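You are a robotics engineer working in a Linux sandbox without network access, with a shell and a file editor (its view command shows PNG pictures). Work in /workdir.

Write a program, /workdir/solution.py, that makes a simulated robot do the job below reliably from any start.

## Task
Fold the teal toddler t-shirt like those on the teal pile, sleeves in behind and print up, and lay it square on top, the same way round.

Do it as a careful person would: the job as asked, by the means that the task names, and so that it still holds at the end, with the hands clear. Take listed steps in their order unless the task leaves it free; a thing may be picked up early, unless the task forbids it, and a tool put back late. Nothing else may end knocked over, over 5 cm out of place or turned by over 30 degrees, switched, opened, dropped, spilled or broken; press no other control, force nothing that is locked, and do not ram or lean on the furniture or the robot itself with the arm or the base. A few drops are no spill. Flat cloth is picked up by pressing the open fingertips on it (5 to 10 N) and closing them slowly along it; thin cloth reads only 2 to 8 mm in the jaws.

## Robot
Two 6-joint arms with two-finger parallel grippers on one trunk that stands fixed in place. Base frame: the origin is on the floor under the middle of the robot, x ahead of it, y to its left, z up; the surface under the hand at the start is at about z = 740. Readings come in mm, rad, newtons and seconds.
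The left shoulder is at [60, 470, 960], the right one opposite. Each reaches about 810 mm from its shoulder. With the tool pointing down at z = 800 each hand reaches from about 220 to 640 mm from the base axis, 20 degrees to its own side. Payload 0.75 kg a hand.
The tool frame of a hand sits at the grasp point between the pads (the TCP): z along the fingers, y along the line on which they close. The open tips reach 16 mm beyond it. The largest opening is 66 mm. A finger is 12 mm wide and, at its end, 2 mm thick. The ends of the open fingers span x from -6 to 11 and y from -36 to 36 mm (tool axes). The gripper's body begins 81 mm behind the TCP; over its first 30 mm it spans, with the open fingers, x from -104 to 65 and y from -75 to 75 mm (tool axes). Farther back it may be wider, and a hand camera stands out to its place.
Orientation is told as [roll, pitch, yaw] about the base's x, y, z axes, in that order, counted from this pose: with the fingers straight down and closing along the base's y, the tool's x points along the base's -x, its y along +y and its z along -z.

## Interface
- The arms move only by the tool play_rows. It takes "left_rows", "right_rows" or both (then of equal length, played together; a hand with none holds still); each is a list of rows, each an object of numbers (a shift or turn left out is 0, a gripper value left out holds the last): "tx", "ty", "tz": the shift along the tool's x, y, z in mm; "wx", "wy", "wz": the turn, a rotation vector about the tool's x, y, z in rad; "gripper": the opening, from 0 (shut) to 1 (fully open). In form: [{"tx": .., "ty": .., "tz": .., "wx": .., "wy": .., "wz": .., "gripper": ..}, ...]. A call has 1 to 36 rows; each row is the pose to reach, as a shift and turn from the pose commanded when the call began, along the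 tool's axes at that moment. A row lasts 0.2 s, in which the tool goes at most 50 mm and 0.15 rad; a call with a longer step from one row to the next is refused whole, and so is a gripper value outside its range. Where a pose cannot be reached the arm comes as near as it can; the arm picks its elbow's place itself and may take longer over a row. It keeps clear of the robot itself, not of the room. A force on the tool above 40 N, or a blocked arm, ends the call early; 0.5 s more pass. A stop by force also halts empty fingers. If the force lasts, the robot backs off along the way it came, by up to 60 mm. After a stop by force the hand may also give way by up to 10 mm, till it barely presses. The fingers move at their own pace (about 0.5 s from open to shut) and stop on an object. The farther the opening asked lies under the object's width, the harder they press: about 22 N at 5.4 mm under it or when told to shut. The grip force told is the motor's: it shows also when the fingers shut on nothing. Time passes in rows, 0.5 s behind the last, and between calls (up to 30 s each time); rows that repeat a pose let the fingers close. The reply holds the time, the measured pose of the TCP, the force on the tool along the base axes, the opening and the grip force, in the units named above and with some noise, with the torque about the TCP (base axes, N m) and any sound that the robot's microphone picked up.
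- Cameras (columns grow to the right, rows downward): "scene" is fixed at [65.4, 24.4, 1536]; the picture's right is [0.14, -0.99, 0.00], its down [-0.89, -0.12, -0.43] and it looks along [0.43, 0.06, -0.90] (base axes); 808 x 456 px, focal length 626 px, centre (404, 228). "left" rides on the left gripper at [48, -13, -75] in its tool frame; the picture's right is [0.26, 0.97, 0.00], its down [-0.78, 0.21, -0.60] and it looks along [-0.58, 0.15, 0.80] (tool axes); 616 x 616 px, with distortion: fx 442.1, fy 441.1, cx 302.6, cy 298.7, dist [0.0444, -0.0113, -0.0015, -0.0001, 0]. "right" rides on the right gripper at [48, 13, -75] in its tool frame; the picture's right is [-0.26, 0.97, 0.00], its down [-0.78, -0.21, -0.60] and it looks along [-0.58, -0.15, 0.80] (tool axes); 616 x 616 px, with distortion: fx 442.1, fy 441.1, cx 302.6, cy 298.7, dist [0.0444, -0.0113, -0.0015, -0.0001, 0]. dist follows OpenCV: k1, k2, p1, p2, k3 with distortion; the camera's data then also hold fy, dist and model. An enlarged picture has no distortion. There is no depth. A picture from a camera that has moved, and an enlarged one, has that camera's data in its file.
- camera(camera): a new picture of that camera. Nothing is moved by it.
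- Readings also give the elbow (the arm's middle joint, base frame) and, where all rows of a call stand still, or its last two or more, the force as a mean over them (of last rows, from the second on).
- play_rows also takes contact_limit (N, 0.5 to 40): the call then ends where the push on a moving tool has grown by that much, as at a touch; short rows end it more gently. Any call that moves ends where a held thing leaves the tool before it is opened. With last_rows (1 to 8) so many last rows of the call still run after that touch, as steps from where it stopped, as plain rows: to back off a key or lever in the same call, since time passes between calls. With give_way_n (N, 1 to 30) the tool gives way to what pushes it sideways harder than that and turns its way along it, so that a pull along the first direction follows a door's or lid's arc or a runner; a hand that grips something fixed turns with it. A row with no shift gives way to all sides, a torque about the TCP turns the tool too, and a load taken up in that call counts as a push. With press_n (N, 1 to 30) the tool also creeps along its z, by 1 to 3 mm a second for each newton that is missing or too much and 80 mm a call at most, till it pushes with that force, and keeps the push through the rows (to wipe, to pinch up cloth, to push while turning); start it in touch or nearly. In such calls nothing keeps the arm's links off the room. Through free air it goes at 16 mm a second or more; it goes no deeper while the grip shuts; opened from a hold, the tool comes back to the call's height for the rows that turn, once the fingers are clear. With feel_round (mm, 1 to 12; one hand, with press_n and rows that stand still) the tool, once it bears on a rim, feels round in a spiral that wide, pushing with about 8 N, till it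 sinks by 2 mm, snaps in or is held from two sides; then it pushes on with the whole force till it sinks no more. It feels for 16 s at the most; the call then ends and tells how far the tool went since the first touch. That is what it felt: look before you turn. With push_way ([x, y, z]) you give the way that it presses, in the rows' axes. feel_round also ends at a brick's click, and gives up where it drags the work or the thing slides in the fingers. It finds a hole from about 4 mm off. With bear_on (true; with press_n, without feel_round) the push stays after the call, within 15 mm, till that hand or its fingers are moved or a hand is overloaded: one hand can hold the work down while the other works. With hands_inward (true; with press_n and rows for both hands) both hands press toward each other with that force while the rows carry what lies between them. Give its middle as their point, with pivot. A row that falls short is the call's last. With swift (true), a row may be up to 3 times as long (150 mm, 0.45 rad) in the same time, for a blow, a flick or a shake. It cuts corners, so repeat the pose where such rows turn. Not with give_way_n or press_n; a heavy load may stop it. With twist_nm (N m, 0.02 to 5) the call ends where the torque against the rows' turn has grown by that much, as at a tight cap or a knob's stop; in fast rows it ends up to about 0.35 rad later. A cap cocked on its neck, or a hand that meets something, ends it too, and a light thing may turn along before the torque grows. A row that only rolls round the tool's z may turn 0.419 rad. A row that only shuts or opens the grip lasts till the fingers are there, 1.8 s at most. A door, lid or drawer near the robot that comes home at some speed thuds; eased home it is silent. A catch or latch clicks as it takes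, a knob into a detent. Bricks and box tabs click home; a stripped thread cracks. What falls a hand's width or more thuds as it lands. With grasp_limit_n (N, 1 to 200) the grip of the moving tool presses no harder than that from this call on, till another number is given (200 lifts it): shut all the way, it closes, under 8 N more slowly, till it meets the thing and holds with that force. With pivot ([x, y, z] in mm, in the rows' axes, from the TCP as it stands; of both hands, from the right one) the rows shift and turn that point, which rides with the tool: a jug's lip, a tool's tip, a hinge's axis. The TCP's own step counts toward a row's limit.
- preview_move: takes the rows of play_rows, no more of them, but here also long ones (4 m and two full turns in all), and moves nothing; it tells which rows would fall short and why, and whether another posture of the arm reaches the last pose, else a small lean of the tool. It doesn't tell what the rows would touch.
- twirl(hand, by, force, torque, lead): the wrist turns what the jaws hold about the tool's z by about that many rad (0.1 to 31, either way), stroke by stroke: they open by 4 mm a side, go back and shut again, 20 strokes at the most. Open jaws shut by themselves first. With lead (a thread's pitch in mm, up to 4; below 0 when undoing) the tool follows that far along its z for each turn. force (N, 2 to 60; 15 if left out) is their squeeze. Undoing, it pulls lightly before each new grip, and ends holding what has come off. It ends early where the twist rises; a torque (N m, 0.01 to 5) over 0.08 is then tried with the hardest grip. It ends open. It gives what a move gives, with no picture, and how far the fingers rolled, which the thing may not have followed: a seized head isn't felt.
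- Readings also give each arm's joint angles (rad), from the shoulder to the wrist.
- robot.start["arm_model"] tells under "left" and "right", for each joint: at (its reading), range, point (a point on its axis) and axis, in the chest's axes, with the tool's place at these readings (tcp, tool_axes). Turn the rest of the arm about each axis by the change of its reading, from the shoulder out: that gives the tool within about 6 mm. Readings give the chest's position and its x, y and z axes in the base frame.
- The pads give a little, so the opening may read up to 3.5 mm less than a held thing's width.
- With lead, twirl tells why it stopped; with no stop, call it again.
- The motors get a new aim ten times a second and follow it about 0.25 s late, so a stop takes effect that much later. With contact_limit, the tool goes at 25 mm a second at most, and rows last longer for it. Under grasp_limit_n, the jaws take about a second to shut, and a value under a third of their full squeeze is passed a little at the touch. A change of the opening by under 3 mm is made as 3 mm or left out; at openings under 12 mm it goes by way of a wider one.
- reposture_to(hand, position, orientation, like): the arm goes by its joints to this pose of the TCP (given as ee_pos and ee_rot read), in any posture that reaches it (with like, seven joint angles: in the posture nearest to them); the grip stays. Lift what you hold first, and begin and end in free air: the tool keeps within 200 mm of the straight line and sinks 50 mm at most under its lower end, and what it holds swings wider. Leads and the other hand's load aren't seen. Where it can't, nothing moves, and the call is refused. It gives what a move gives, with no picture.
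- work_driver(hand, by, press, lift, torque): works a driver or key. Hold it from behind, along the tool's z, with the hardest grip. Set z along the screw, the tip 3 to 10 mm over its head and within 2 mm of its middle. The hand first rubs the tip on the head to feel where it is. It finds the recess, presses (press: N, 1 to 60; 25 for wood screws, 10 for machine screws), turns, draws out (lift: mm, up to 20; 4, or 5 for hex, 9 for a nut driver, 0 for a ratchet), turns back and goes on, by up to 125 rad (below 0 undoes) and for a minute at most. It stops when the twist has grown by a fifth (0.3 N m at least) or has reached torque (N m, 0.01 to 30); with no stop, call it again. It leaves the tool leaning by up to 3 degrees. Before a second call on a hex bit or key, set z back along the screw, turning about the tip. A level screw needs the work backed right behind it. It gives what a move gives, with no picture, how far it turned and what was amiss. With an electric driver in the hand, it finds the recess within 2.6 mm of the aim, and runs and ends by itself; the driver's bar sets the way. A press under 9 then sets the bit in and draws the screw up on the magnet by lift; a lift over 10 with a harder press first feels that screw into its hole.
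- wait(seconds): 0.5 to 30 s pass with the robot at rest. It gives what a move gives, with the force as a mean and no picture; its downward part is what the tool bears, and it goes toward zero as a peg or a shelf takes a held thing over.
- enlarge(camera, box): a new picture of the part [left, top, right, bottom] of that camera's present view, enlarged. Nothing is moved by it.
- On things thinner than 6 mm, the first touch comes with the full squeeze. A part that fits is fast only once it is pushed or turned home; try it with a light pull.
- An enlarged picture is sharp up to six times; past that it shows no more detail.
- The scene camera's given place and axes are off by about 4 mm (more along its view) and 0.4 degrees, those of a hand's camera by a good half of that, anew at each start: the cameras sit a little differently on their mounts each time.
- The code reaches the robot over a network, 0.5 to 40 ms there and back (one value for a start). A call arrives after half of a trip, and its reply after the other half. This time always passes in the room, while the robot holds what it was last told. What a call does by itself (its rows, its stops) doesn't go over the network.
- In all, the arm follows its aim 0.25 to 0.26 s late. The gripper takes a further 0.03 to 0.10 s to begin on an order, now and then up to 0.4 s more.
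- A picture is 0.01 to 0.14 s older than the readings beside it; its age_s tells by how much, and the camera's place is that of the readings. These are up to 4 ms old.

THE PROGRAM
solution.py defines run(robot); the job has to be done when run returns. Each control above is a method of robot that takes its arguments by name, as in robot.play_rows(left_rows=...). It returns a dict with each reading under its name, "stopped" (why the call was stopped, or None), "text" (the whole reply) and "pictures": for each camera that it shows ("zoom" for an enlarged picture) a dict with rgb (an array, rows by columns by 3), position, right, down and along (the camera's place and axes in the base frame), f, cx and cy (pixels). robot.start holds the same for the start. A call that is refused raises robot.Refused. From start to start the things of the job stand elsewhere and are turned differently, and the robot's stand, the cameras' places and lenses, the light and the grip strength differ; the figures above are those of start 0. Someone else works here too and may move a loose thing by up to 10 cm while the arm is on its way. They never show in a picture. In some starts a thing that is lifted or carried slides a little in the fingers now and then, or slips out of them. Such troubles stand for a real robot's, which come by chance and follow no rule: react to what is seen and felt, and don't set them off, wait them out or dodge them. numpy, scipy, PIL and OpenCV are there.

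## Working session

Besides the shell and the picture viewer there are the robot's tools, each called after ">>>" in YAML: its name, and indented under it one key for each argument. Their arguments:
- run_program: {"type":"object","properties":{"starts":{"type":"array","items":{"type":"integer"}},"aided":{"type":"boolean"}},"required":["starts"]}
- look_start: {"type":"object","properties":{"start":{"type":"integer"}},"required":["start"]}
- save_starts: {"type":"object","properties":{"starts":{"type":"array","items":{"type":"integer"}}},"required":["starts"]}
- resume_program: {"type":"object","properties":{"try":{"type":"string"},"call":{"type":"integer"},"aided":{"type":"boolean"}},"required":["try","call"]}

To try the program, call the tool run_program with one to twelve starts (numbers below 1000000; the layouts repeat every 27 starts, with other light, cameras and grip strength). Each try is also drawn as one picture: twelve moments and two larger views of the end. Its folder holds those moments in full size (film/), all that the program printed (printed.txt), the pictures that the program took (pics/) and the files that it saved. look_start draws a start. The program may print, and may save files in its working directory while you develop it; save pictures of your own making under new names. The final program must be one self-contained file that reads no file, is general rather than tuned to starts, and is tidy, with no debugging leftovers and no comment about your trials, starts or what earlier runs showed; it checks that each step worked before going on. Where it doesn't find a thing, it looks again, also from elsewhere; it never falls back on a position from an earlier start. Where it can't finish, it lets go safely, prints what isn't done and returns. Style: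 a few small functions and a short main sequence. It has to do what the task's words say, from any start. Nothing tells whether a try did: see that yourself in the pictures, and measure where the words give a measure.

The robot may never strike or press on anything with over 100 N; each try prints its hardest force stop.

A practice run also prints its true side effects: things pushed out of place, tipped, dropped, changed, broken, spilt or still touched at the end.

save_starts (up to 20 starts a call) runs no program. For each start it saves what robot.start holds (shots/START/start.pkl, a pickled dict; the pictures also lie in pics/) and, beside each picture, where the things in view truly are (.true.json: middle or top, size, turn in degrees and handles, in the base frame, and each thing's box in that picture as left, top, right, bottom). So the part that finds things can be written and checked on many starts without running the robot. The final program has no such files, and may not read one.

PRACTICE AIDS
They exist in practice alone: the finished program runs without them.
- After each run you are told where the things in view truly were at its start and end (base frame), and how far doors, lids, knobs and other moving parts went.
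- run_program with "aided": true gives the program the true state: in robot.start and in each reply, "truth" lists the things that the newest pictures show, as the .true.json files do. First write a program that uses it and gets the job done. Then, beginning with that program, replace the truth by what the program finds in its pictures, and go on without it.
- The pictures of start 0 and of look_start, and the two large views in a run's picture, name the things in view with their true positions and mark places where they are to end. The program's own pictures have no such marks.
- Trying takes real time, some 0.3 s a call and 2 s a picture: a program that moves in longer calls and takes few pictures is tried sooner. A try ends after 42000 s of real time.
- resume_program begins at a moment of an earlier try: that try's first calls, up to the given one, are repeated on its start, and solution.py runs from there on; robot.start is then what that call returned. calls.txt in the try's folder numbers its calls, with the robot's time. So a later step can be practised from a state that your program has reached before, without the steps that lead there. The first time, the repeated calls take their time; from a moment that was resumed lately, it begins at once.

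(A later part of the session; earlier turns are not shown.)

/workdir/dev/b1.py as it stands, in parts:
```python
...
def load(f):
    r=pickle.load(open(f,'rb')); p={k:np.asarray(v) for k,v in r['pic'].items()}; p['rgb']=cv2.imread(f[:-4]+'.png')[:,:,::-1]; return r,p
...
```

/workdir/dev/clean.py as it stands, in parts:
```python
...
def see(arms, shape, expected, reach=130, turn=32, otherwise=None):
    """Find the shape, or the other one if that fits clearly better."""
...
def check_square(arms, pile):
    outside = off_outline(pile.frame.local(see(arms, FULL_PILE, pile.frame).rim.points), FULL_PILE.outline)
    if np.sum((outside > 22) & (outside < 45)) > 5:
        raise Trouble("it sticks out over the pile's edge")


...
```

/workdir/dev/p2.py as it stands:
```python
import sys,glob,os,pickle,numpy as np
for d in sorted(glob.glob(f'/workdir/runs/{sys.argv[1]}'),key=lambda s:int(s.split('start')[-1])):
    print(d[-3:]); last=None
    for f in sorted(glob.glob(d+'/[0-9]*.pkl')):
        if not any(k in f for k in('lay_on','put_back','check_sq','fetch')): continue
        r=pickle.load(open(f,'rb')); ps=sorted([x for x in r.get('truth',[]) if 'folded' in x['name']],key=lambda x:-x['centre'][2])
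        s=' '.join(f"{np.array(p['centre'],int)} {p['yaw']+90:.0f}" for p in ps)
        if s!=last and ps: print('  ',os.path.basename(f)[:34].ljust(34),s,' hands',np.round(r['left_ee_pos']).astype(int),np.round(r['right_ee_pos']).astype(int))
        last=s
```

>>> run_program:
  starts: [270,244,272,192,274,275,276,277,278,279,280,282]
  aided: true

```text
start 270: the program ran to its end; ended at 281 s after 173 calls; force stops 0; side effects: none; picture: runs/036_start270/film.png
truly, at the start (base frame, mm): teal toddler t-shirt middle [439.0, 88.0, 742.0], its own corners (two of the hem, then the upper outer ends) [[215.0, -33.0, 742.0], [256.0, 265.0, 743.0], [570.0, 303.0, 743.0], [508.0, -153.0, 743.0]], the middle of its top edge [617.0, 64.0, 742.0], 100% lying open; folded teal t-shirt middle [376.0, -301.0, 770.0], turned -104.0 degrees; folded teal t-shirt middle [381.0, -298.0, 750.0], turned -107.0 degrees
truly, at the end (base frame, mm): teal toddler t-shirt middle [337.0, -301.0, 792.0], its own corners (two of the hem, then the upper outer ends) [[427.0, -301.0, 789.0], [398.0, -366.0, 790.0], [309.0, -355.0, 790.0], [340.0, -249.0, 796.0]], the middle of its top edge [429.0, -334.0, 786.0], 30% lying open; folded teal t-shirt middle [343.0, -304.0, 770.0], turned -109.0 degrees; folded teal t-shirt middle [350.0, -305.0, 750.0], turned -108.0 degrees

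start 244: the program ran to its end; ended at 280 s after 172 calls; force stops 0; side effects: none; picture: runs/036_start244/film.png
truly, at the start (base frame, mm): teal toddler t-shirt middle [433.0, 64.0, 742.0], its own corners (two of the hem, then the upper outer ends) [[233.0, -93.0, 742.0], [223.0, 208.0, 743.0], [526.0, 298.0, 743.0], [542.0, -162.0, 743.0]], the middle of its top edge [613.0, 70.0, 742.0], 100% lying open; folded teal t-shirt middle [320.0, -409.0, 770.0], turned -94.0 degrees; folded teal t-shirt middle [325.0, -404.0, 750.0], turned -96.0 degrees
truly, at the end (base frame, mm): teal toddler t-shirt middle [307.0, -398.0, 792.0], its own corners (two of the hem, then the upper outer ends) [[401.0, -379.0, 789.0], [391.0, -442.0, 789.0], [306.0, -413.0, 786.0], [284.0, -378.0, 785.0]], the middle of its top edge [398.0, -413.0, 787.0], 29% lying open; folded teal t-shirt middle [310.0, -393.0, 770.0], turned -98.0 degrees; folded teal t-shirt middle [317.0, -395.0, 750.0], turned -98.0 degrees

start 272: the program ran to its end; ended at 265 s after 160 calls; force stops 0; side effects: none; picture: runs/036_start272/film.png
truly, at the start (base frame, mm): teal toddler t-shirt middle [454.0, 43.0, 742.0], its own corners (two of the hem, then the upper outer ends) [[244.0, -101.0, 742.0], [254.0, 200.0, 743.0], [562.0, 270.0, 743.0], [548.0, -190.0, 743.0]], the middle of its top edge [634.0, 37.0, 742.0], 100% lying open; folded teal t-shirt middle [424.0, -363.0, 770.0], turned -79.0 degrees; folded teal t-shirt middle [429.0, -354.0, 750.0], turned -82.0 degrees
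truly, at the end (base frame, mm): teal toddler t-shirt middle [405.0, -366.0, 792.0], its own corners (two of the hem, then the upper outer ends) [[485.0, -327.0, 790.0], [481.0, -389.0, 789.0], [396.0, -380.0, 786.0], [383.0, -310.0, 790.0]], the middle of its top edge [508.0, -354.0, 782.0], 30% lying open; folded teal t-shirt middle [414.0, -361.0, 770.0], turned -84.0 degrees; folded teal t-shirt middle [420.0, -356.0, 750.0], turned -84.0 degrees

start 192: the program ran to its end; ended at 307 s after 189 calls; force stops 0; side effects: none; picture: runs/036_start192/film.png
truly, at the start (base frame, mm): teal toddler t-shirt middle [435.0, -54.0, 742.0], its own corners (two of the hem, then the upper outer ends) [[220.0, -191.0, 742.0], [240.0, 110.0, 742.0], [551.0, 169.0, 743.0], [520.0, -291.0, 743.0]], the middle of its top edge [614.0, -66.0, 742.0], 100% lying open; folded teal t-shirt middle [339.0, -520.0, 770.0], turned -61.0 degrees; folded teal t-shirt middle [340.0, -513.0, 750.0], turned -63.0 degrees
truly, at the end (base frame, mm): teal toddler t-shirt middle [339.0, -548.0, 791.0], its own corners (two of the hem, then the upper outer ends) [[402.0, -478.0, 790.0], [435.0, -568.0, 790.0], [336.0, -531.0, 787.0], [302.0, -509.0, 794.0]], the middle of its top edge [430.0, -509.0, 785.0], 31% lying open; folded teal t-shirt middle [341.0, -537.0, 770.0], turned -65.0 degrees; folded teal t-shirt middle [340.0, -536.0, 750.0], turned -65.0 degrees

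start 274: the program ran to its end; ended at 305 s after 190 calls; force stops 3, the hardest at 40 N; side effects: none; picture: runs/036_start274/film.png
truly, at the start (base frame, mm): teal toddler t-shirt middle [442.0, 28.0, 742.0], its own corners (two of the hem, then the upper outer ends) [[244.0, -132.0, 742.0], [230.0, 169.0, 743.0], [532.0, 263.0, 743.0], [554.0, -197.0, 743.0]], the middle of its top edge [622.0, 37.0, 742.0], 100% lying open; folded teal t-shirt middle [357.0, -430.0, 770.0], turned -92.0 degrees
truly, at the end (base frame, mm): teal toddler t-shirt middle [327.0, -412.0, 791.0], its own corners (two of the hem, then the upper outer ends) [[411.0, -368.0, 790.0], [407.0, -453.0, 790.0], [315.0, -440.0, 788.0], [334.0, -370.0, 786.0]], the middle of its top edge [422.0, -441.0, 786.0], 31% lying open; folded teal t-shirt middle [340.0, -416.0, 770.0], turned -99.0 degrees; folded teal t-shirt middle [343.0, -415.0, 750.0], turned -96.0 degrees

start 275: the program ran to its end; ended at 315 s after 186 calls; force stops 2, the hardest at 40 N; side effects: none; picture: runs/036_start275/film.png
truly, at the start (base frame, mm): teal toddler t-shirt middle [438.0, 49.0, 742.0], its own corners (two of the hem, then the upper outer ends) [[217.0, -77.0, 742.0], [251.0, 222.0, 742.0], [564.0, 267.0, 743.0], [512.0, -191.0, 743.0]], the middle of its top edge [617.0, 29.0, 742.0], 100% lying open; folded teal t-shirt middle [454.0, -430.0, 770.0], turned -81.0 degrees; folded teal t-shirt middle [459.0, -420.0, 750.0], turned -84.0 degrees
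truly, at the end (base frame, mm): teal toddler t-shirt middle [397.0, -421.0, 792.0], its own corners (two of the hem, then the upper outer ends) [[482.0, -418.0, 789.0], [479.0, -457.0, 790.0], [412.0, -424.0, 786.0], [364.0, -378.0, 790.0]], the middle of its top edge [492.0, -434.0, 788.0], 29% lying open; folded teal t-shirt middle [403.0, -416.0, 770.0], turned -95.0 degrees; folded teal t-shirt middle [409.0, -416.0, 750.0], turned -93.0 degrees
The pile is not back in its place: a place is out of reach

start 276: the program ran to its end; ended at 319 s after 204 calls; force stops 1, the hardest at 43 N; side effects: none; picture: runs/036_start276/film.png
truly, at the start (base frame, mm): teal toddler t-shirt middle [413.0, -26.0, 742.0], its own corners (two of the hem, then the upper outer ends) [[187.0, -142.0, 742.0], [234.0, 155.0, 742.0], [549.0, 186.0, 743.0], [477.0, -269.0, 743.0]], the middle of its top edge [591.0, -54.0, 742.0], 100% lying open; folded teal t-shirt middle [439.0, -407.0, 770.0], turned -62.0 degrees; folded teal t-shirt middle [440.0, -399.0, 750.0], turned -64.0 degrees
truly, at the end (base frame, mm): teal toddler t-shirt middle [407.0, -423.0, 792.0], its own corners (two of the hem, then the upper outer ends) [[474.0, -368.0, 789.0], [497.0, -406.0, 790.0], [403.0, -385.0, 805.0], [363.0, -405.0, 789.0]], the middle of its top edge [498.0, -389.0, 788.0], 28% lying open; folded teal t-shirt middle [410.0, -422.0, 770.0], turned -64.0 degrees; folded teal t-shirt middle [413.0, -421.0, 750.0], turned -65.0 degrees

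start 277: the program ran to its end; ended at 301 s after 173 calls; force stops 0; side effects: none; picture: runs/036_start277/film.png
truly, at the start (base frame, mm): teal toddler t-shirt middle [454.0, 134.0, 742.0], its own corners (two of the hem, then the upper outer ends) [[307.0, -72.0, 742.0], [213.0, 214.0, 743.0], [479.0, 385.0, 743.0], [622.0, -53.0, 743.0]], the middle of its top edge [626.0, 190.0, 742.0], 100% lying open; folded teal t-shirt middle [421.0, -275.0, 770.0], turned -58.0 degrees; folded teal t-shirt middle [421.0, -270.0, 750.0], turned -61.0 degrees
truly, at the end (base frame, mm): teal toddler t-shirt middle [415.0, -267.0, 792.0], its own corners (two of the hem, then the upper outer ends) [[474.0, -212.0, 789.0], [504.0, -252.0, 790.0], [430.0, -275.0, 786.0], [360.0, -232.0, 790.0]], the middle of its top edge [502.0, -225.0, 787.0], 30% lying open; folded teal t-shirt middle [412.0, -268.0, 770.0], turned -61.0 degrees; folded teal t-shirt middle [417.0, -266.0, 750.0], turned -61.0 degrees

start 278: the program ran to its end; ended at 258 s after 160 calls; force stops 0; side effects: none; picture: runs/036_start278/film.png
truly, at the start (base frame, mm): teal toddler t-shirt middle [420.0, 64.0, 742.0], its own corners (two of the hem, then the upper outer ends) [[191.0, -46.0, 742.0], [246.0, 250.0, 742.0], [561.0, 272.0, 743.0], [477.0, -181.0, 743.0]], the middle of its top edge [597.0, 31.0, 742.0], 100% lying open; folded teal t-shirt middle [368.0, -359.0, 770.0], turned -86.0 degrees; folded teal t-shirt middle [374.0, -353.0, 750.0], turned -89.0 degrees
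truly, at the end (base frame, mm): teal toddler t-shirt middle [356.0, -359.0, 793.0], its own corners (two of the hem, then the upper outer ends) [[440.0, -338.0, 790.0], [422.0, -394.0, 788.0], [376.0, -382.0, 786.0], [329.0, -319.0, 791.0]], the middle of its top edge [460.0, -344.0, 786.0], 30% lying open; folded teal t-shirt middle [379.0, -354.0, 770.0], turned -88.0 degrees; folded teal t-shirt middle [387.0, -354.0, 750.0], turned -89.0 degrees

start 279: the program ran to its end; ended at 310 s after 183 calls; force stops 3, the hardest at 41 N; side effects: pressed pile was pushed out of place; picture: runs/036_start279/film.png
truly, at the start (base frame, mm): teal toddler t-shirt middle [438.0, 72.0, 742.0], its own corners (two of the hem, then the upper outer ends) [[192.0, 8.0, 742.0], [303.0, 288.0, 742.0], [617.0, 249.0, 743.0], [448.0, -179.0, 743.0]], the middle of its top edge [606.0, 6.0, 742.0], 100% lying open; folded teal t-shirt middle [463.0, -377.0, 770.0], turned -70.0 degrees; folded teal t-shirt middle [466.0, -366.0, 750.0], turned -73.0 degrees
truly, at the end (base frame, mm): teal toddler t-shirt middle [350.0, -87.0, 793.0], its own corners (two of the hem, then the upper outer ends) [[433.0, -42.0, 789.0], [443.0, -110.0, 789.0], [346.0, -104.0, 785.0], [323.0, -53.0, 789.0]], the middle of its top edge [445.0, -77.0, 788.0], 29% lying open; folded teal t-shirt middle [362.0, -85.0, 770.0], turned -81.0 degrees; folded teal t-shirt middle [366.0, -81.0, 750.0], turned -81.0 degrees
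The pile is not back in its place: stopped in row 8 (left hand): the force on the tool passed its limit at 41 N (the readings are from after the stop); the commanded pose is now the measured one

start 280: the program ran to its end; ended at 263 s after 162 calls; force stops 0; side effects: none; picture: runs/036_start280/film.png
truly, at the start (base frame, mm): teal toddler t-shirt middle [444.0, 47.0, 742.0], its own corners (two of the hem, then the upper outer ends) [[303.0, -165.0, 742.0], [201.0, 118.0, 742.0], [461.0, 298.0, 743.0], [618.0, -135.0, 743.0]], the middle of its top edge [614.0, 108.0, 742.0], 100% lying open; folded teal t-shirt middle [440.0, -383.0, 770.0], turned -74.0 degrees; folded teal t-shirt middle [443.0, -372.0, 750.0], turned -76.0 degrees
truly, at the end (base frame, mm): teal toddler t-shirt middle [443.0, -360.0, 792.0], its own corners (two of the hem, then the upper outer ends) [[512.0, -306.0, 790.0], [531.0, -386.0, 790.0], [482.0, -381.0, 786.0], [387.0, -327.0, 793.0]], the middle of its top edge [538.0, -323.0, 784.0], 31% lying open; folded teal t-shirt middle [447.0, -347.0, 770.0], turned -72.0 degrees; folded teal t-shirt middle [450.0, -341.0, 750.0], turned -75.0 degrees

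start 282: the program ran to its end; ended at 274 s after 164 calls; force stops 0; side effects: none; picture: runs/036_start282/film.png
truly, at the start (base frame, mm): teal toddler t-shirt middle [415.0, -52.0, 742.0], its own corners (two of the hem, then the upper outer ends) [[242.0, -239.0, 742.0], [185.0, 57.0, 742.0], [470.0, 193.0, 743.0], [558.0, -259.0, 743.0]], the middle of its top edge [591.0, -18.0, 742.0], 100% lying open; folded teal t-shirt middle [394.0, -474.0, 770.0], turned -93.0 degrees; folded teal t-shirt middle [399.0, -470.0, 750.0], turned -95.0 degrees
truly, at the end (base frame, mm): teal toddler t-shirt middle [357.0, -463.0, 791.0], its own corners (two of the hem, then the upper outer ends) [[451.0, -445.0, 790.0], [443.0, -509.0, 790.0], [357.0, -463.0, 785.0], [354.0, -443.0, 790.0]], the middle of its top edge [447.0, -484.0, 787.0], 30% lying open; folded teal t-shirt middle [369.0, -452.0, 770.0], turned -95.0 degrees; folded teal t-shirt middle [375.0, -453.0, 750.0], turned -95.0 degrees
```

```bash
cd /workdir && python3 dev/fin.py '036*' check_square && python3 dev/p2.py '036*' | cut -c1-110 && grep -H TROUBLE runs/036*/log.txt | cut -c1-200; python3 dev/g.py 036 all '*lay_on_pile.see*:-1,*snap.lay_on_pile.mid*,*s_lay_on_pile:-1,*check_square*' 8 240 170
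```

```text
036_start192
  169_s_check_square.see.pkl   pile [319.0, -22.0, 770.0] 0 | 172x189 yaw  -3 far -18 near  -8 L  -4 R  12 top 810 neck [ 92. -11.]
036_start244
  157_s_check_square.see.pkl   pile [333.0, -5.0, 770.0] 4 | 181x173 yaw  -0 far  -2 near -16 L  -6 R   4 top 812 neck [90. -8.]
036_start270
  150_s_check_square.see.pkl   pile [338.0, -23.0, 770.0] 5 | 181x180 yaw  -4 far -13 near  -6 L   1 R   1 top 811 neck [90.  2.]
036_start272
  145_s_check_square.see.pkl   pile [340.0, -48.0, 770.0] 14 | 174x185 yaw   0 far -19 near  -6 L  -3 R   3 top 809 neck [93. -4.]
036_start274
  174_s_check_square.see.pkl   pile [333.0, -35.0, 750.0] 8 | 170x200 yaw  -1 far -33 near   4 L  16 R  -5 top 811 neck [82. -4.]
036_start275
  154_s_check_square.see.pkl   pile [339.0, -51.0, 770.0] 19 | 182x160 yaw  -6 far  -8 near -10 L -17 R   1 top 812 neck [ 89. -12.]
036_start276
  184_s_check_square.see.pkl   pile [337.0, -53.0, 750.0] 21 | 178x162 yaw   3 far  -8 near -13 L   3 R -16 top 814 neck [88.  1.]
036_start277
  158_s_check_square.see.pkl   pile [338.0, -49.0, 770.0] 20 | 172x179 yaw  -3 far  -9 near -18 L  -2 R   2 top 811 neck [99. -5.]
036_start278
  145_s_check_square.see.pkl   pile [331.0, -29.0, 770.0] 12 | 176x167 yaw  -1 far -31 near   8 L  -7 R  -0 top 812 neck [80.  6.]
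036_start279
  160_s_check_square.see.pkl   pile [356.0, -48.0, 770.0] 11 | 180x173 yaw  -3 far -15 near  -5 L  -1 R  -3 top 814 neck [82. -4.]
036_start280
  147_s_check_square.see.pkl   pile [340.0, -41.0, 770.0] 20 | 174x184 yaw  -1 far -17 near  -8 L  -9 R  11 top 812 neck [93. -4.]
036_start282
  148_s_check_square.see.pkl   pile [343.0, -26.0, 770.0] 10 | 182x174 yaw  -4 far -14 near  -4 L -13 R   5 top 809 neck [ 80. -22.]
192
   135_r_fetch.spot.spot_pile.look_do [ 339 -520  770] 29 [ 340 -513  750] 27  hands [339 402 962] [ 322 -547 
   141_s_fetch.see.pkl                [319 -22 770] 0 [318 -29 750] 1  hands [338 402 962] [ 342 -402  961]
   177_r_put_back.spot.spot_pile.look [ 319 -174  770] 7 [ 320 -168  750] 6  hands [341 400 962] [ 307 -179  9
   182_r_put_back.spot.spot_pile.look [ 378 -522  770] 24 [ 377 -519  750] 23  hands [340 400 962] [ 330 -546 
   187_r_put_back.spot.spot_pile.look [ 341 -537  770] 25 [ 340 -536  750] 25  hands [339 401 963] [ 320 -545 
244
   123_r_fetch.spot.spot_pile.look_do [ 320 -409  770] -4 [ 325 -404  750] -6  hands [341 402 963] [ 297 -404 
   129_s_fetch.see.pkl                [333  -5 770] 4 [340 -14 750] 2  hands [340 402 964] [ 343 -402  962]
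   165_r_put_back.spot.spot_pile.look [ 325 -165  770] -5 [ 334 -167  750] -5  hands [341 402 963] [ 303 -176 
   170_r_put_back.spot.spot_pile.look [ 310 -393  770] -8 [ 317 -395  750] -8  hands [340 402 964] [ 306 -403 
270
   121_r_fetch.spot.spot_pile.look_do [ 359 -351  770] -17 [ 366 -345  750] -18  hands [342 400 963] [ 333 -35
   127_s_fetch.see.pkl                [338 -23 770] 5 [350 -28 750] 4  hands [340 401 963] [ 344 -400  962]
   143_s_lay_on_pile.pkl              [338 -23 770] 5  hands [298  49 825] [ 302 -103  827]
   158_r_put_back.spot.spot_pile.look [ 343 -157  770] -9  hands [343 401 962] [ 335 -174  908]
   163_r_put_back.spot.spot_pile.look [ 343 -304  770] -19  hands [341 402 962] [ 351 -310  901]
272
   117_r_fetch.spot.spot_pile.look_do [ 424 -363  770] 11 [ 429 -354  750] 8  hands [343 401 964] [ 399 -380  
   123_s_fetch.see.pkl                [340 -48 770] 14 [346 -52 750] 12  hands [341 402 964] [ 342 -401  960]
   145_s_check_square.see.pkl         [340 -48 770] 14  hands [338 399 962] [ 338 -401  962]
   153_r_put_back.spot.spot_pile.look [ 368 -166  770] 13  hands [341 402 964] [ 351 -180  908]
   158_r_put_back.spot.spot_pile.look [ 414 -361  770] 6  hands [340 402 964] [ 399 -376  905]
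274
   129_r_fetch.spot.spot_pile.look_do [ 357 -430  770] -2 [ 363 -425  750] -5  hands [343 404 967] [ 335 -418 
   136_r_fetch.spot.spot_pile.look_do [ 348 -306  770] 2 [ 353 -316  750] 1  hands [342 405 967] [ 335 -424  9
   142_s_fetch.see.pkl                [330 -29 770] 8 [333 -35 750] 8  hands [342 405 967] [ 342 -405  961]
   174_s_check_square.see.pkl         [333 -35 750] 8  hands [337 399 963] [ 337 -399  961]
   182_r_put_back.spot.spot_pile.look [ 333 -172  750] -3  hands [343 401 965] [ 313 -176  909]
   188_r_put_back.spot.spot_pile.look [ 343 -415  750] -6  hands [341 401 964] [ 335 -418  907]
275
   125_r_fetch.spot.spot_pile.look_do [ 454 -430  770] 9 [ 459 -420  750] 6  hands [343 400 963] [ 426 -417  9
   131_s_fetch.see.pkl                [339 -51 770] 19 [346 -55 750] 17  hands [341 401 964] [ 343 -402  964]
   154_s_check_square.see.pkl         [339 -51 770] 19  hands [336 401 964] [ 336 -403  960]
   163_r_put_back.spot.spot_pile.look [339 -62 770] 15  hands [338 405 962] [313 -55 908]
   169_r_put_back.spot.spot_pile.look [ 360 -165  770] 0  hands [339 404 962] [ 348 -180  906]
   174_r_put_back.spot.spot_pile.look [ 403 -416  770] -5  hands [338 405 963] [ 425 -415  904]
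276
   122_r_fetch.spot.spot_pile.look_do [ 439 -407  770] 28 [ 440 -399  750] 26  hands [340 399 962] [ 412 -421 
   128_s_fetch.see.pkl                [331 -48 770] 23 [337 -53 750] 21  hands [338 400 963] [ 344 -399  962]
   184_s_check_square.see.pkl         [337 -53 750] 21  hands [337 399 957] [ 337 -400  962]
   186_r_put_back.spot.spot_pile.look [331 -48 770] 23 [337 -53 750] 21  hands [338 401 958] [317 -60 915]
   192_r_put_back.spot.spot_pile.look [ 378 -164  770] 25 [ 380 -163  750] 24  hands [339 402 962] [ 342 -185 
   197_r_put_back.spot.spot_pile.look [ 473 -377  770] 27 [ 476 -376  750] 26  hands [337 402 963] [ 410 -420 
   202_r_put_back.spot.spot_pile.look [ 410 -422  770] 26 [ 413 -421  750] 25  hands [337 402 963] [ 396 -433 
277
   128_r_fetch.spot.spot_pile.look_do [ 480 -393  770] 29 [ 481 -384  750] 28  hands [342 401 962] [ 459 -407 
   134_s_fetch.see.pkl                [338 -49 770] 20 [345 -53 750] 19  hands [340 402 963] [ 343 -400  962]
   166_r_put_back.spot.spot_pile.look [ 372 -175  770] 19 [ 379 -169  750] 20  hands [343 402 963] [ 364 -186 
   171_r_put_back.spot.spot_pile.look [ 412 -268  770] 29 [ 417 -266  750] 29  hands [342 403 963] [ 399 -287 
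278
   116_r_fetch.spot.spot_pile.look_do [ 368 -359  770] 4 [ 374 -353  750] 1  hands [344 400 968] [ 342 -369  9
   122_s_fetch.see.pkl                [331 -29 770] 12 [338 -35 750] 10  hands [343 401 968] [ 343 -396  962]
   153_r_put_back.spot.spot_pile.look [ 354 -166  770] 7 [ 362 -164  750] 6  hands [344 400 962] [ 315 -178  9
   158_r_put_back.spot.spot_pile.look [ 379 -354  770] 2 [ 387 -354  750] 1  hands [343 400 963] [ 344 -368  9
279
   124_r_fetch.spot.spot_pile.look_do [ 473 -406  770] 18 [ 475 -392  750] 16  hands [342 399 963] [ 447 -421 
   130_s_fetch.see.pkl                [356 -48 770] 11 [362 -51 750] 11  hands [340 400 964] [ 342 -401  963]
   149_r_snap.lay_on_pile.pinch.pkl   [356 -48 770] 11  hands [520  51 767] [562 -71 756]
   177_r_put_back.spot.spot_pile.look [356 -49 770] 11  hands [340 401 958] [337 -59 903]
280
   118_r_fetch.spot.spot_pile.look_do [ 440 -383  770] 16 [ 443 -372  750] 14  hands [342 400 963] [ 403 -380 
   124_s_fetch.see.pkl                [340 -41 770] 20 [350 -48 750] 17  hands [340 401 964] [ 345 -402  964]
   147_s_check_square.see.pkl         [340 -41 770] 20  hands [339 400 959] [ 338 -399  958]
   155_r_put_back.spot.spot_pile.look [ 383 -164  770] 22  hands [339 404 964] [ 347 -184  908]
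   160_r_put_back.spot.spot_pile.look [ 447 -347  770] 18  hands [338 404 964] [ 404 -380  905]
282
   119_r_fetch.spot.spot_pile.look_do [ 394 -474  770] -3 [ 399 -470  750] -5  hands [344 400 962] [ 360 -466 
   125_s_fetch.see.pkl                [343 -26 770] 10 [352 -32 750] 8  hands [342 401 962] [ 344 -400  963]
   148_s_check_square.see.pkl         [343 -26 770] 10  hands [338 401 962] [ 339 -402  961]
   156_r_put_back.spot.spot_pile.look [ 356 -170  770] -1  hands [342 402 962] [ 327 -178  907]
   162_r_put_back.spot.spot_pile.look [ 369 -452  770] -5  hands [340 402 963] [ 360 -466  906]
runs/036_start270/log.txt:TROUBLE put_back.push.push_pile a place is out of reach
runs/036_start274/log.txt:TROUBLE fold_in.pinch stopped in row 2 (left hand): the force on the tool passed its limit at 40 N (the readings are from after the stop); the commanded pose is now the measu
runs/036_start274/log.txt:TROUBLE fetch.push.push_pile stopped in row 12 (right hand): the force on the tool passed its limit at 40 N (the readings are from after the stop); the commanded pose is now 
runs/036_start274/log.txt:TROUBLE lay_on_pile.pinch stopped in row 8 (right hand): the force on the tool passed its limit at 40 N (the readings are from after the stop); the commanded pose is now the 
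runs/036_start275/log.txt:TROUBLE fold_in_half.pinch stopped in row 6 (right hand): the force on the tool passed its limit at 40 N (the readings are from after the stop); the commanded pose is now the
runs/036_start275/log.txt:TROUBLE put_back.push.push_pile stopped in row 7 (left hand): the force on the tool passed its limit at 40 N (the readings are from after the stop); the commanded pose is now
runs/036_start275/log.txt:TROUBLE put_back.push.push_pile a place is out of reach
runs/036_start275/log.txt:TROUBLE put_back.push.push_pile a place is out of reach
runs/036_start276/log.txt:TROUBLE bring.slide stopped in row 4 (right hand): the force on the tool passed its limit at 43 N (the readings are from after the stop); the commanded pose is now the measur
runs/036_start279/log.txt:TROUBLE put_back.push.push_pile stopped in row 4 (left hand): the force on the tool passed its limit at 40 N (the readings are from after the stop); the commanded pose is now
runs/036_start279/log.txt:TROUBLE put_back.push.push_pile stopped in row 6 (left hand): the force on the tool passed its limit at 40 N (the readings are from after the stop); the commanded pose is now
runs/036_start279/log.txt:TROUBLE let_go stopped in row 6 (left hand): the held thing left the tool; the commanded pose is now the measured one
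runs/036_start279/log.txt:TROUBLE put_back.push.push_pile stopped in row 8 (left hand): the force on the tool passed its limit at 41 N (the readings are from after the stop); the commanded pose is now
runs/036_start279/log.txt:TROUBLE let_go stopped in row 5 (left hand): the held thing left the tool; the commanded pose is now the measured one
```

View /workdir/m.png

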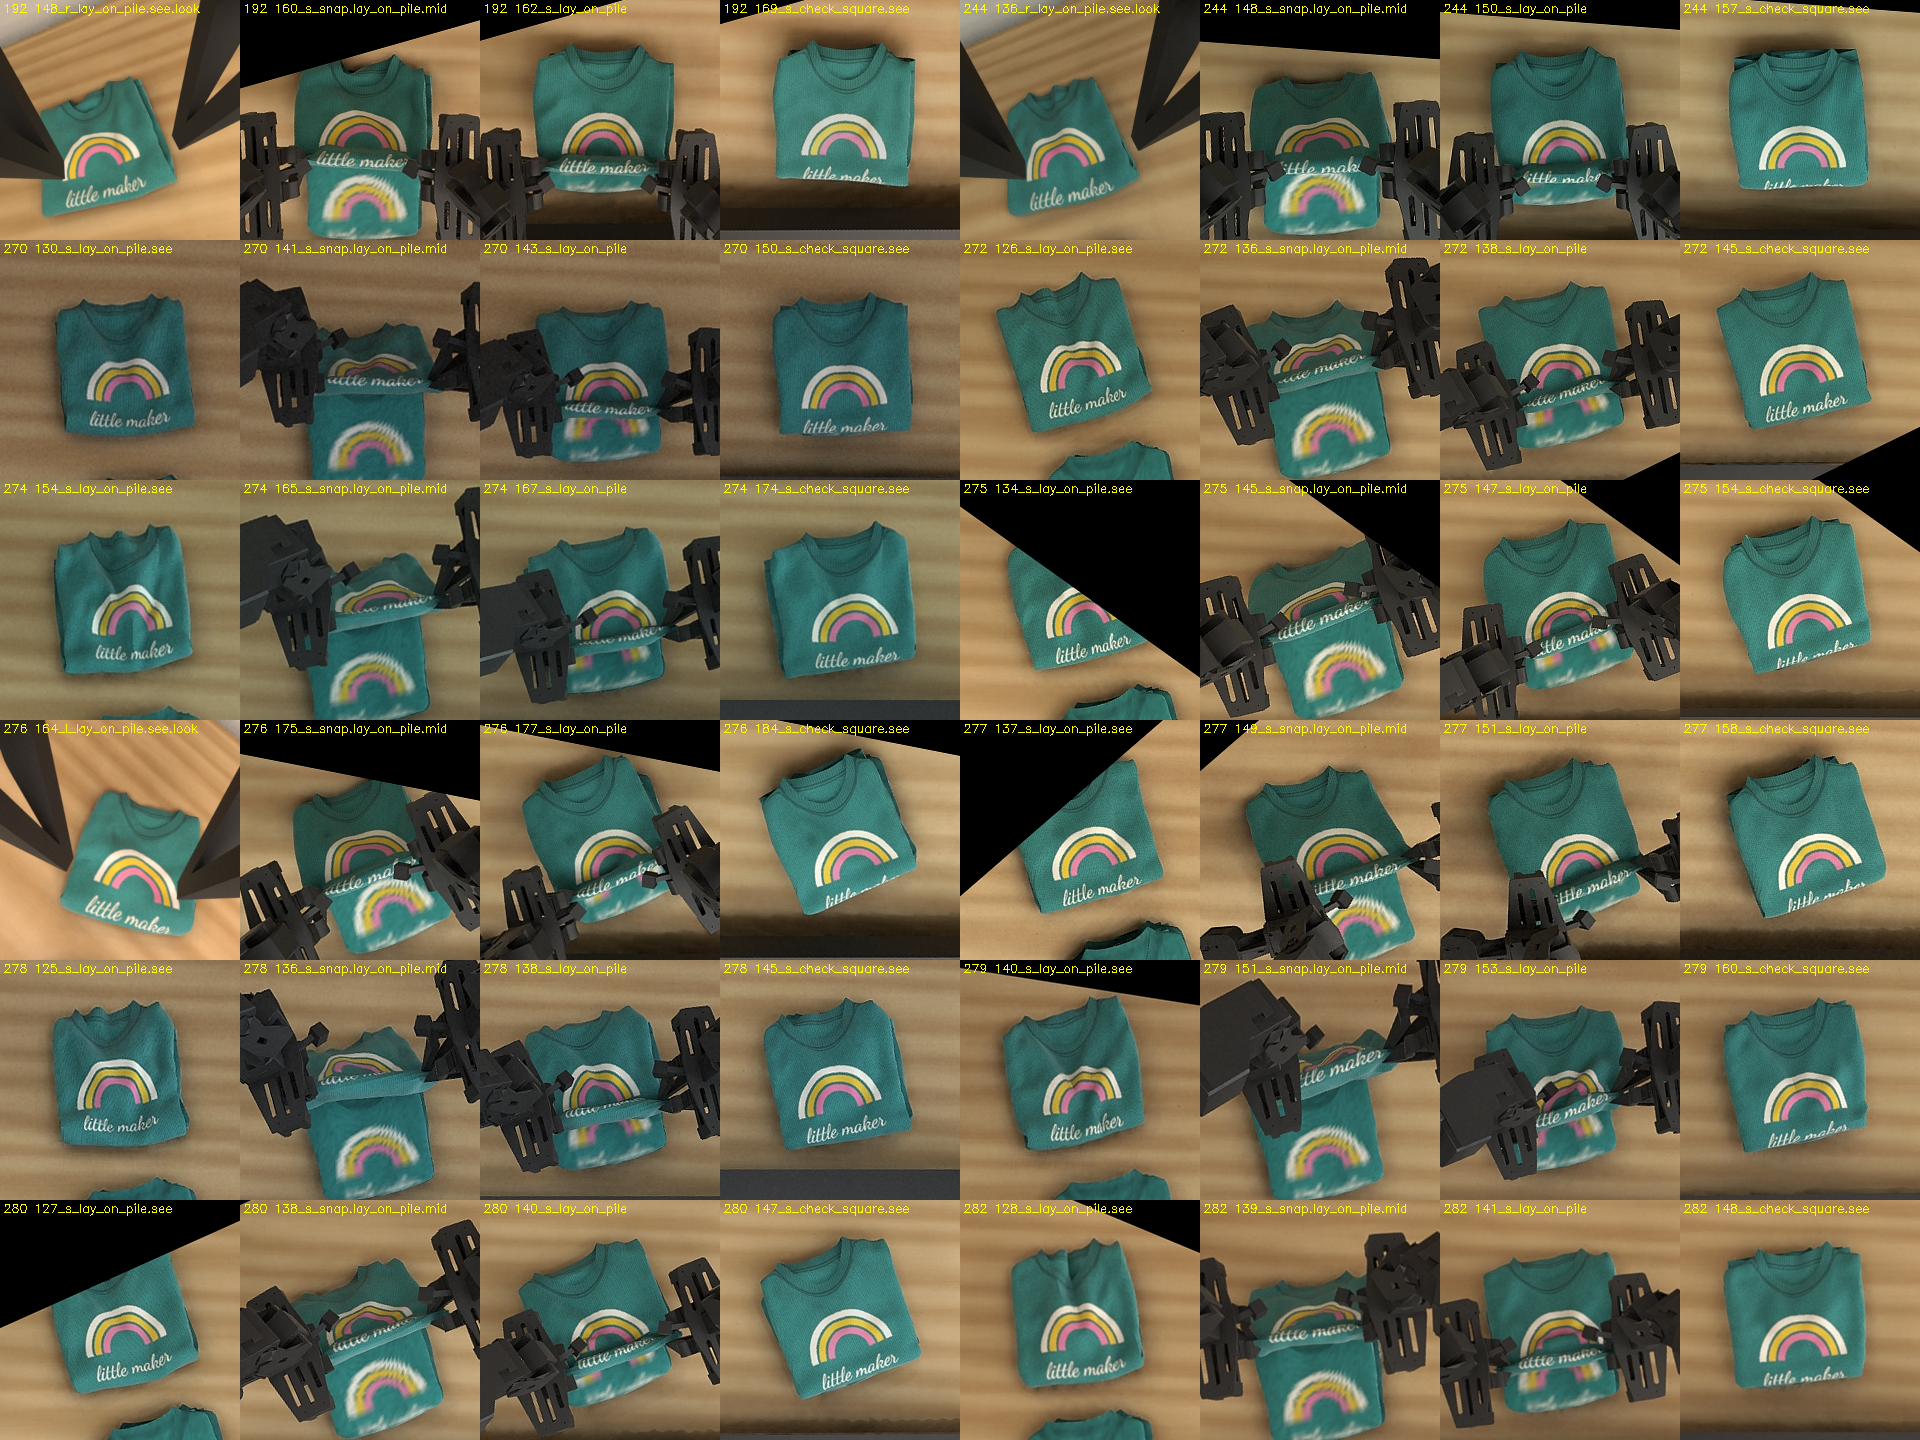

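```bash
cd /workdir && python3 - <<'E'
import pickle,glob,json
for f in ['runs/036_start270/002_s_centre.see.pkl']+glob.glob('runs/036_start270/*s_fold_in_half.see.pkl')+glob.glob('runs/036_start270/*check_square.see.pkl')+glob.glob('runs/036_start278/*check_square.see.pkl'):
    r=pickle.load(open(f,'rb')); print(f)
    for t in r['truth']: print('  ',json.dumps(t))
E
```

```text
runs/036_start270/002_s_centre.see.pkl
   {"name": "teal toddler t-shirt", "centre": [439.0, 88.0, 742.0], "corners": [[215.0, -33.0, 742.0], [508.0, -153.0, 743.0], [570.0, 303.0, 743.0], [256.0, 265.0, 743.0]], "top_z": 748.0, "own_corners": [[215.0, -33.0, 742.0], [256.0, 265.0, 743.0], [570.0, 303.0, 743.0], [508.0, -153.0, 743.0]], "lies_open": 1.0, "neck": [617.0, 64.0, 742.0]}
   {"name": "folded teal t-shirt", "centre": [376.0, -301.0, 770.0], "size": [180.0, 199.0, 20.0], "yaw": -104.0, "tilt": 0, "foot_top_z": [760.0, 781.0]}
   {"name": "folded teal t-shirt", "centre": [381.0, -298.0, 750.0], "size": [180.0, 199.0, 20.0], "yaw": -107.0, "tilt": 0, "foot_top_z": [737.0, 762.0]}
runs/036_start270/075_s_fold_in_half.see.pkl
   {"name": "teal toddler t-shirt", "centre": [438.0, 2.0, 747.0], "corners": [[238.0, 80.0, 754.0], [242.0, -96.0, 743.0], [603.0, -86.0, 748.0], [609.0, 88.0, 746.0]], "top_z": 768.0, "own_corners": [[247.0, -43.0, 750.0], [252.0, 27.0, 750.0], [527.0, -6.0, 757.0], [534.0, 36.0, 763.0]], "lies_open": 0.58, "neck": [615.0, 0.0, 742.0]}
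   {"name": "folded teal t-shirt", "centre": [359.0, -351.0, 770.0], "size": [180.0, 199.0, 20.0], "yaw": -107.0, "tilt": 0, "foot_top_z": [760.0, 781.0]}
   {"name": "folded teal t-shirt", "centre": [366.0, -345.0, 750.0], "size": [180.0, 199.0, 20.0], "yaw": -108.0, "tilt": 0, "foot_top_z": [737.0, 762.0]}
runs/036_start270/150_s_check_square.see.pkl
   {"name": "teal toddler t-shirt", "centre": [331.0, -21.0, 792.0], "corners": [[241.0, 68.0, 785.0], [247.0, -117.0, 793.0], [425.0, -112.0, 791.0], [424.0, 68.0, 787.0]], "top_z": 811.0, "own_corners": [[414.0, 14.0, 789.0], [413.0, -58.0, 790.0], [327.0, -83.0, 790.0], [313.0, 30.0, 796.0]], "lies_open": 0.3, "neck": [427.0, -13.0, 787.0]}
   {"name": "folded teal t-shirt", "centre": [338.0, -23.0, 770.0], "size": [180.0, 199.0, 20.0], "yaw": -85.0, "tilt": 0, "foot_top_z": [760.0, 781.0]}
runs/036_start278/145_s_check_square.see.pkl
   {"name": "teal toddler t-shirt", "centre": [309.0, -39.0, 793.0], "corners": [[212.0, 35.0, 794.0], [241.0, -142.0, 796.0], [414.0, -101.0, 786.0], [384.0, 63.0, 790.0]], "top_z": 812.0, "own_corners": [[388.0, -2.0, 790.0], [380.0, -61.0, 788.0], [332.0, -57.0, 786.0], [275.0, -4.0, 791.0]], "lies_open": 0.3, "neck": [408.0, -6.0, 786.0]}
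   {"name": "folded teal t-shirt", "centre": [331.0, -29.0, 770.0], "size": [180.0, 199.0, 20.0], "yaw": -78.0, "tilt": 0, "foot_top_z": [760.0, 781.0]}
   {"name": "folded teal t-shirt", "centre": [338.0, -35.0, 750.0], "size": [180.0, 199.0, 20.0], "yaw": -80.0, "tilt": 0, "foot_top_z": [737.0, 762.0]}
```

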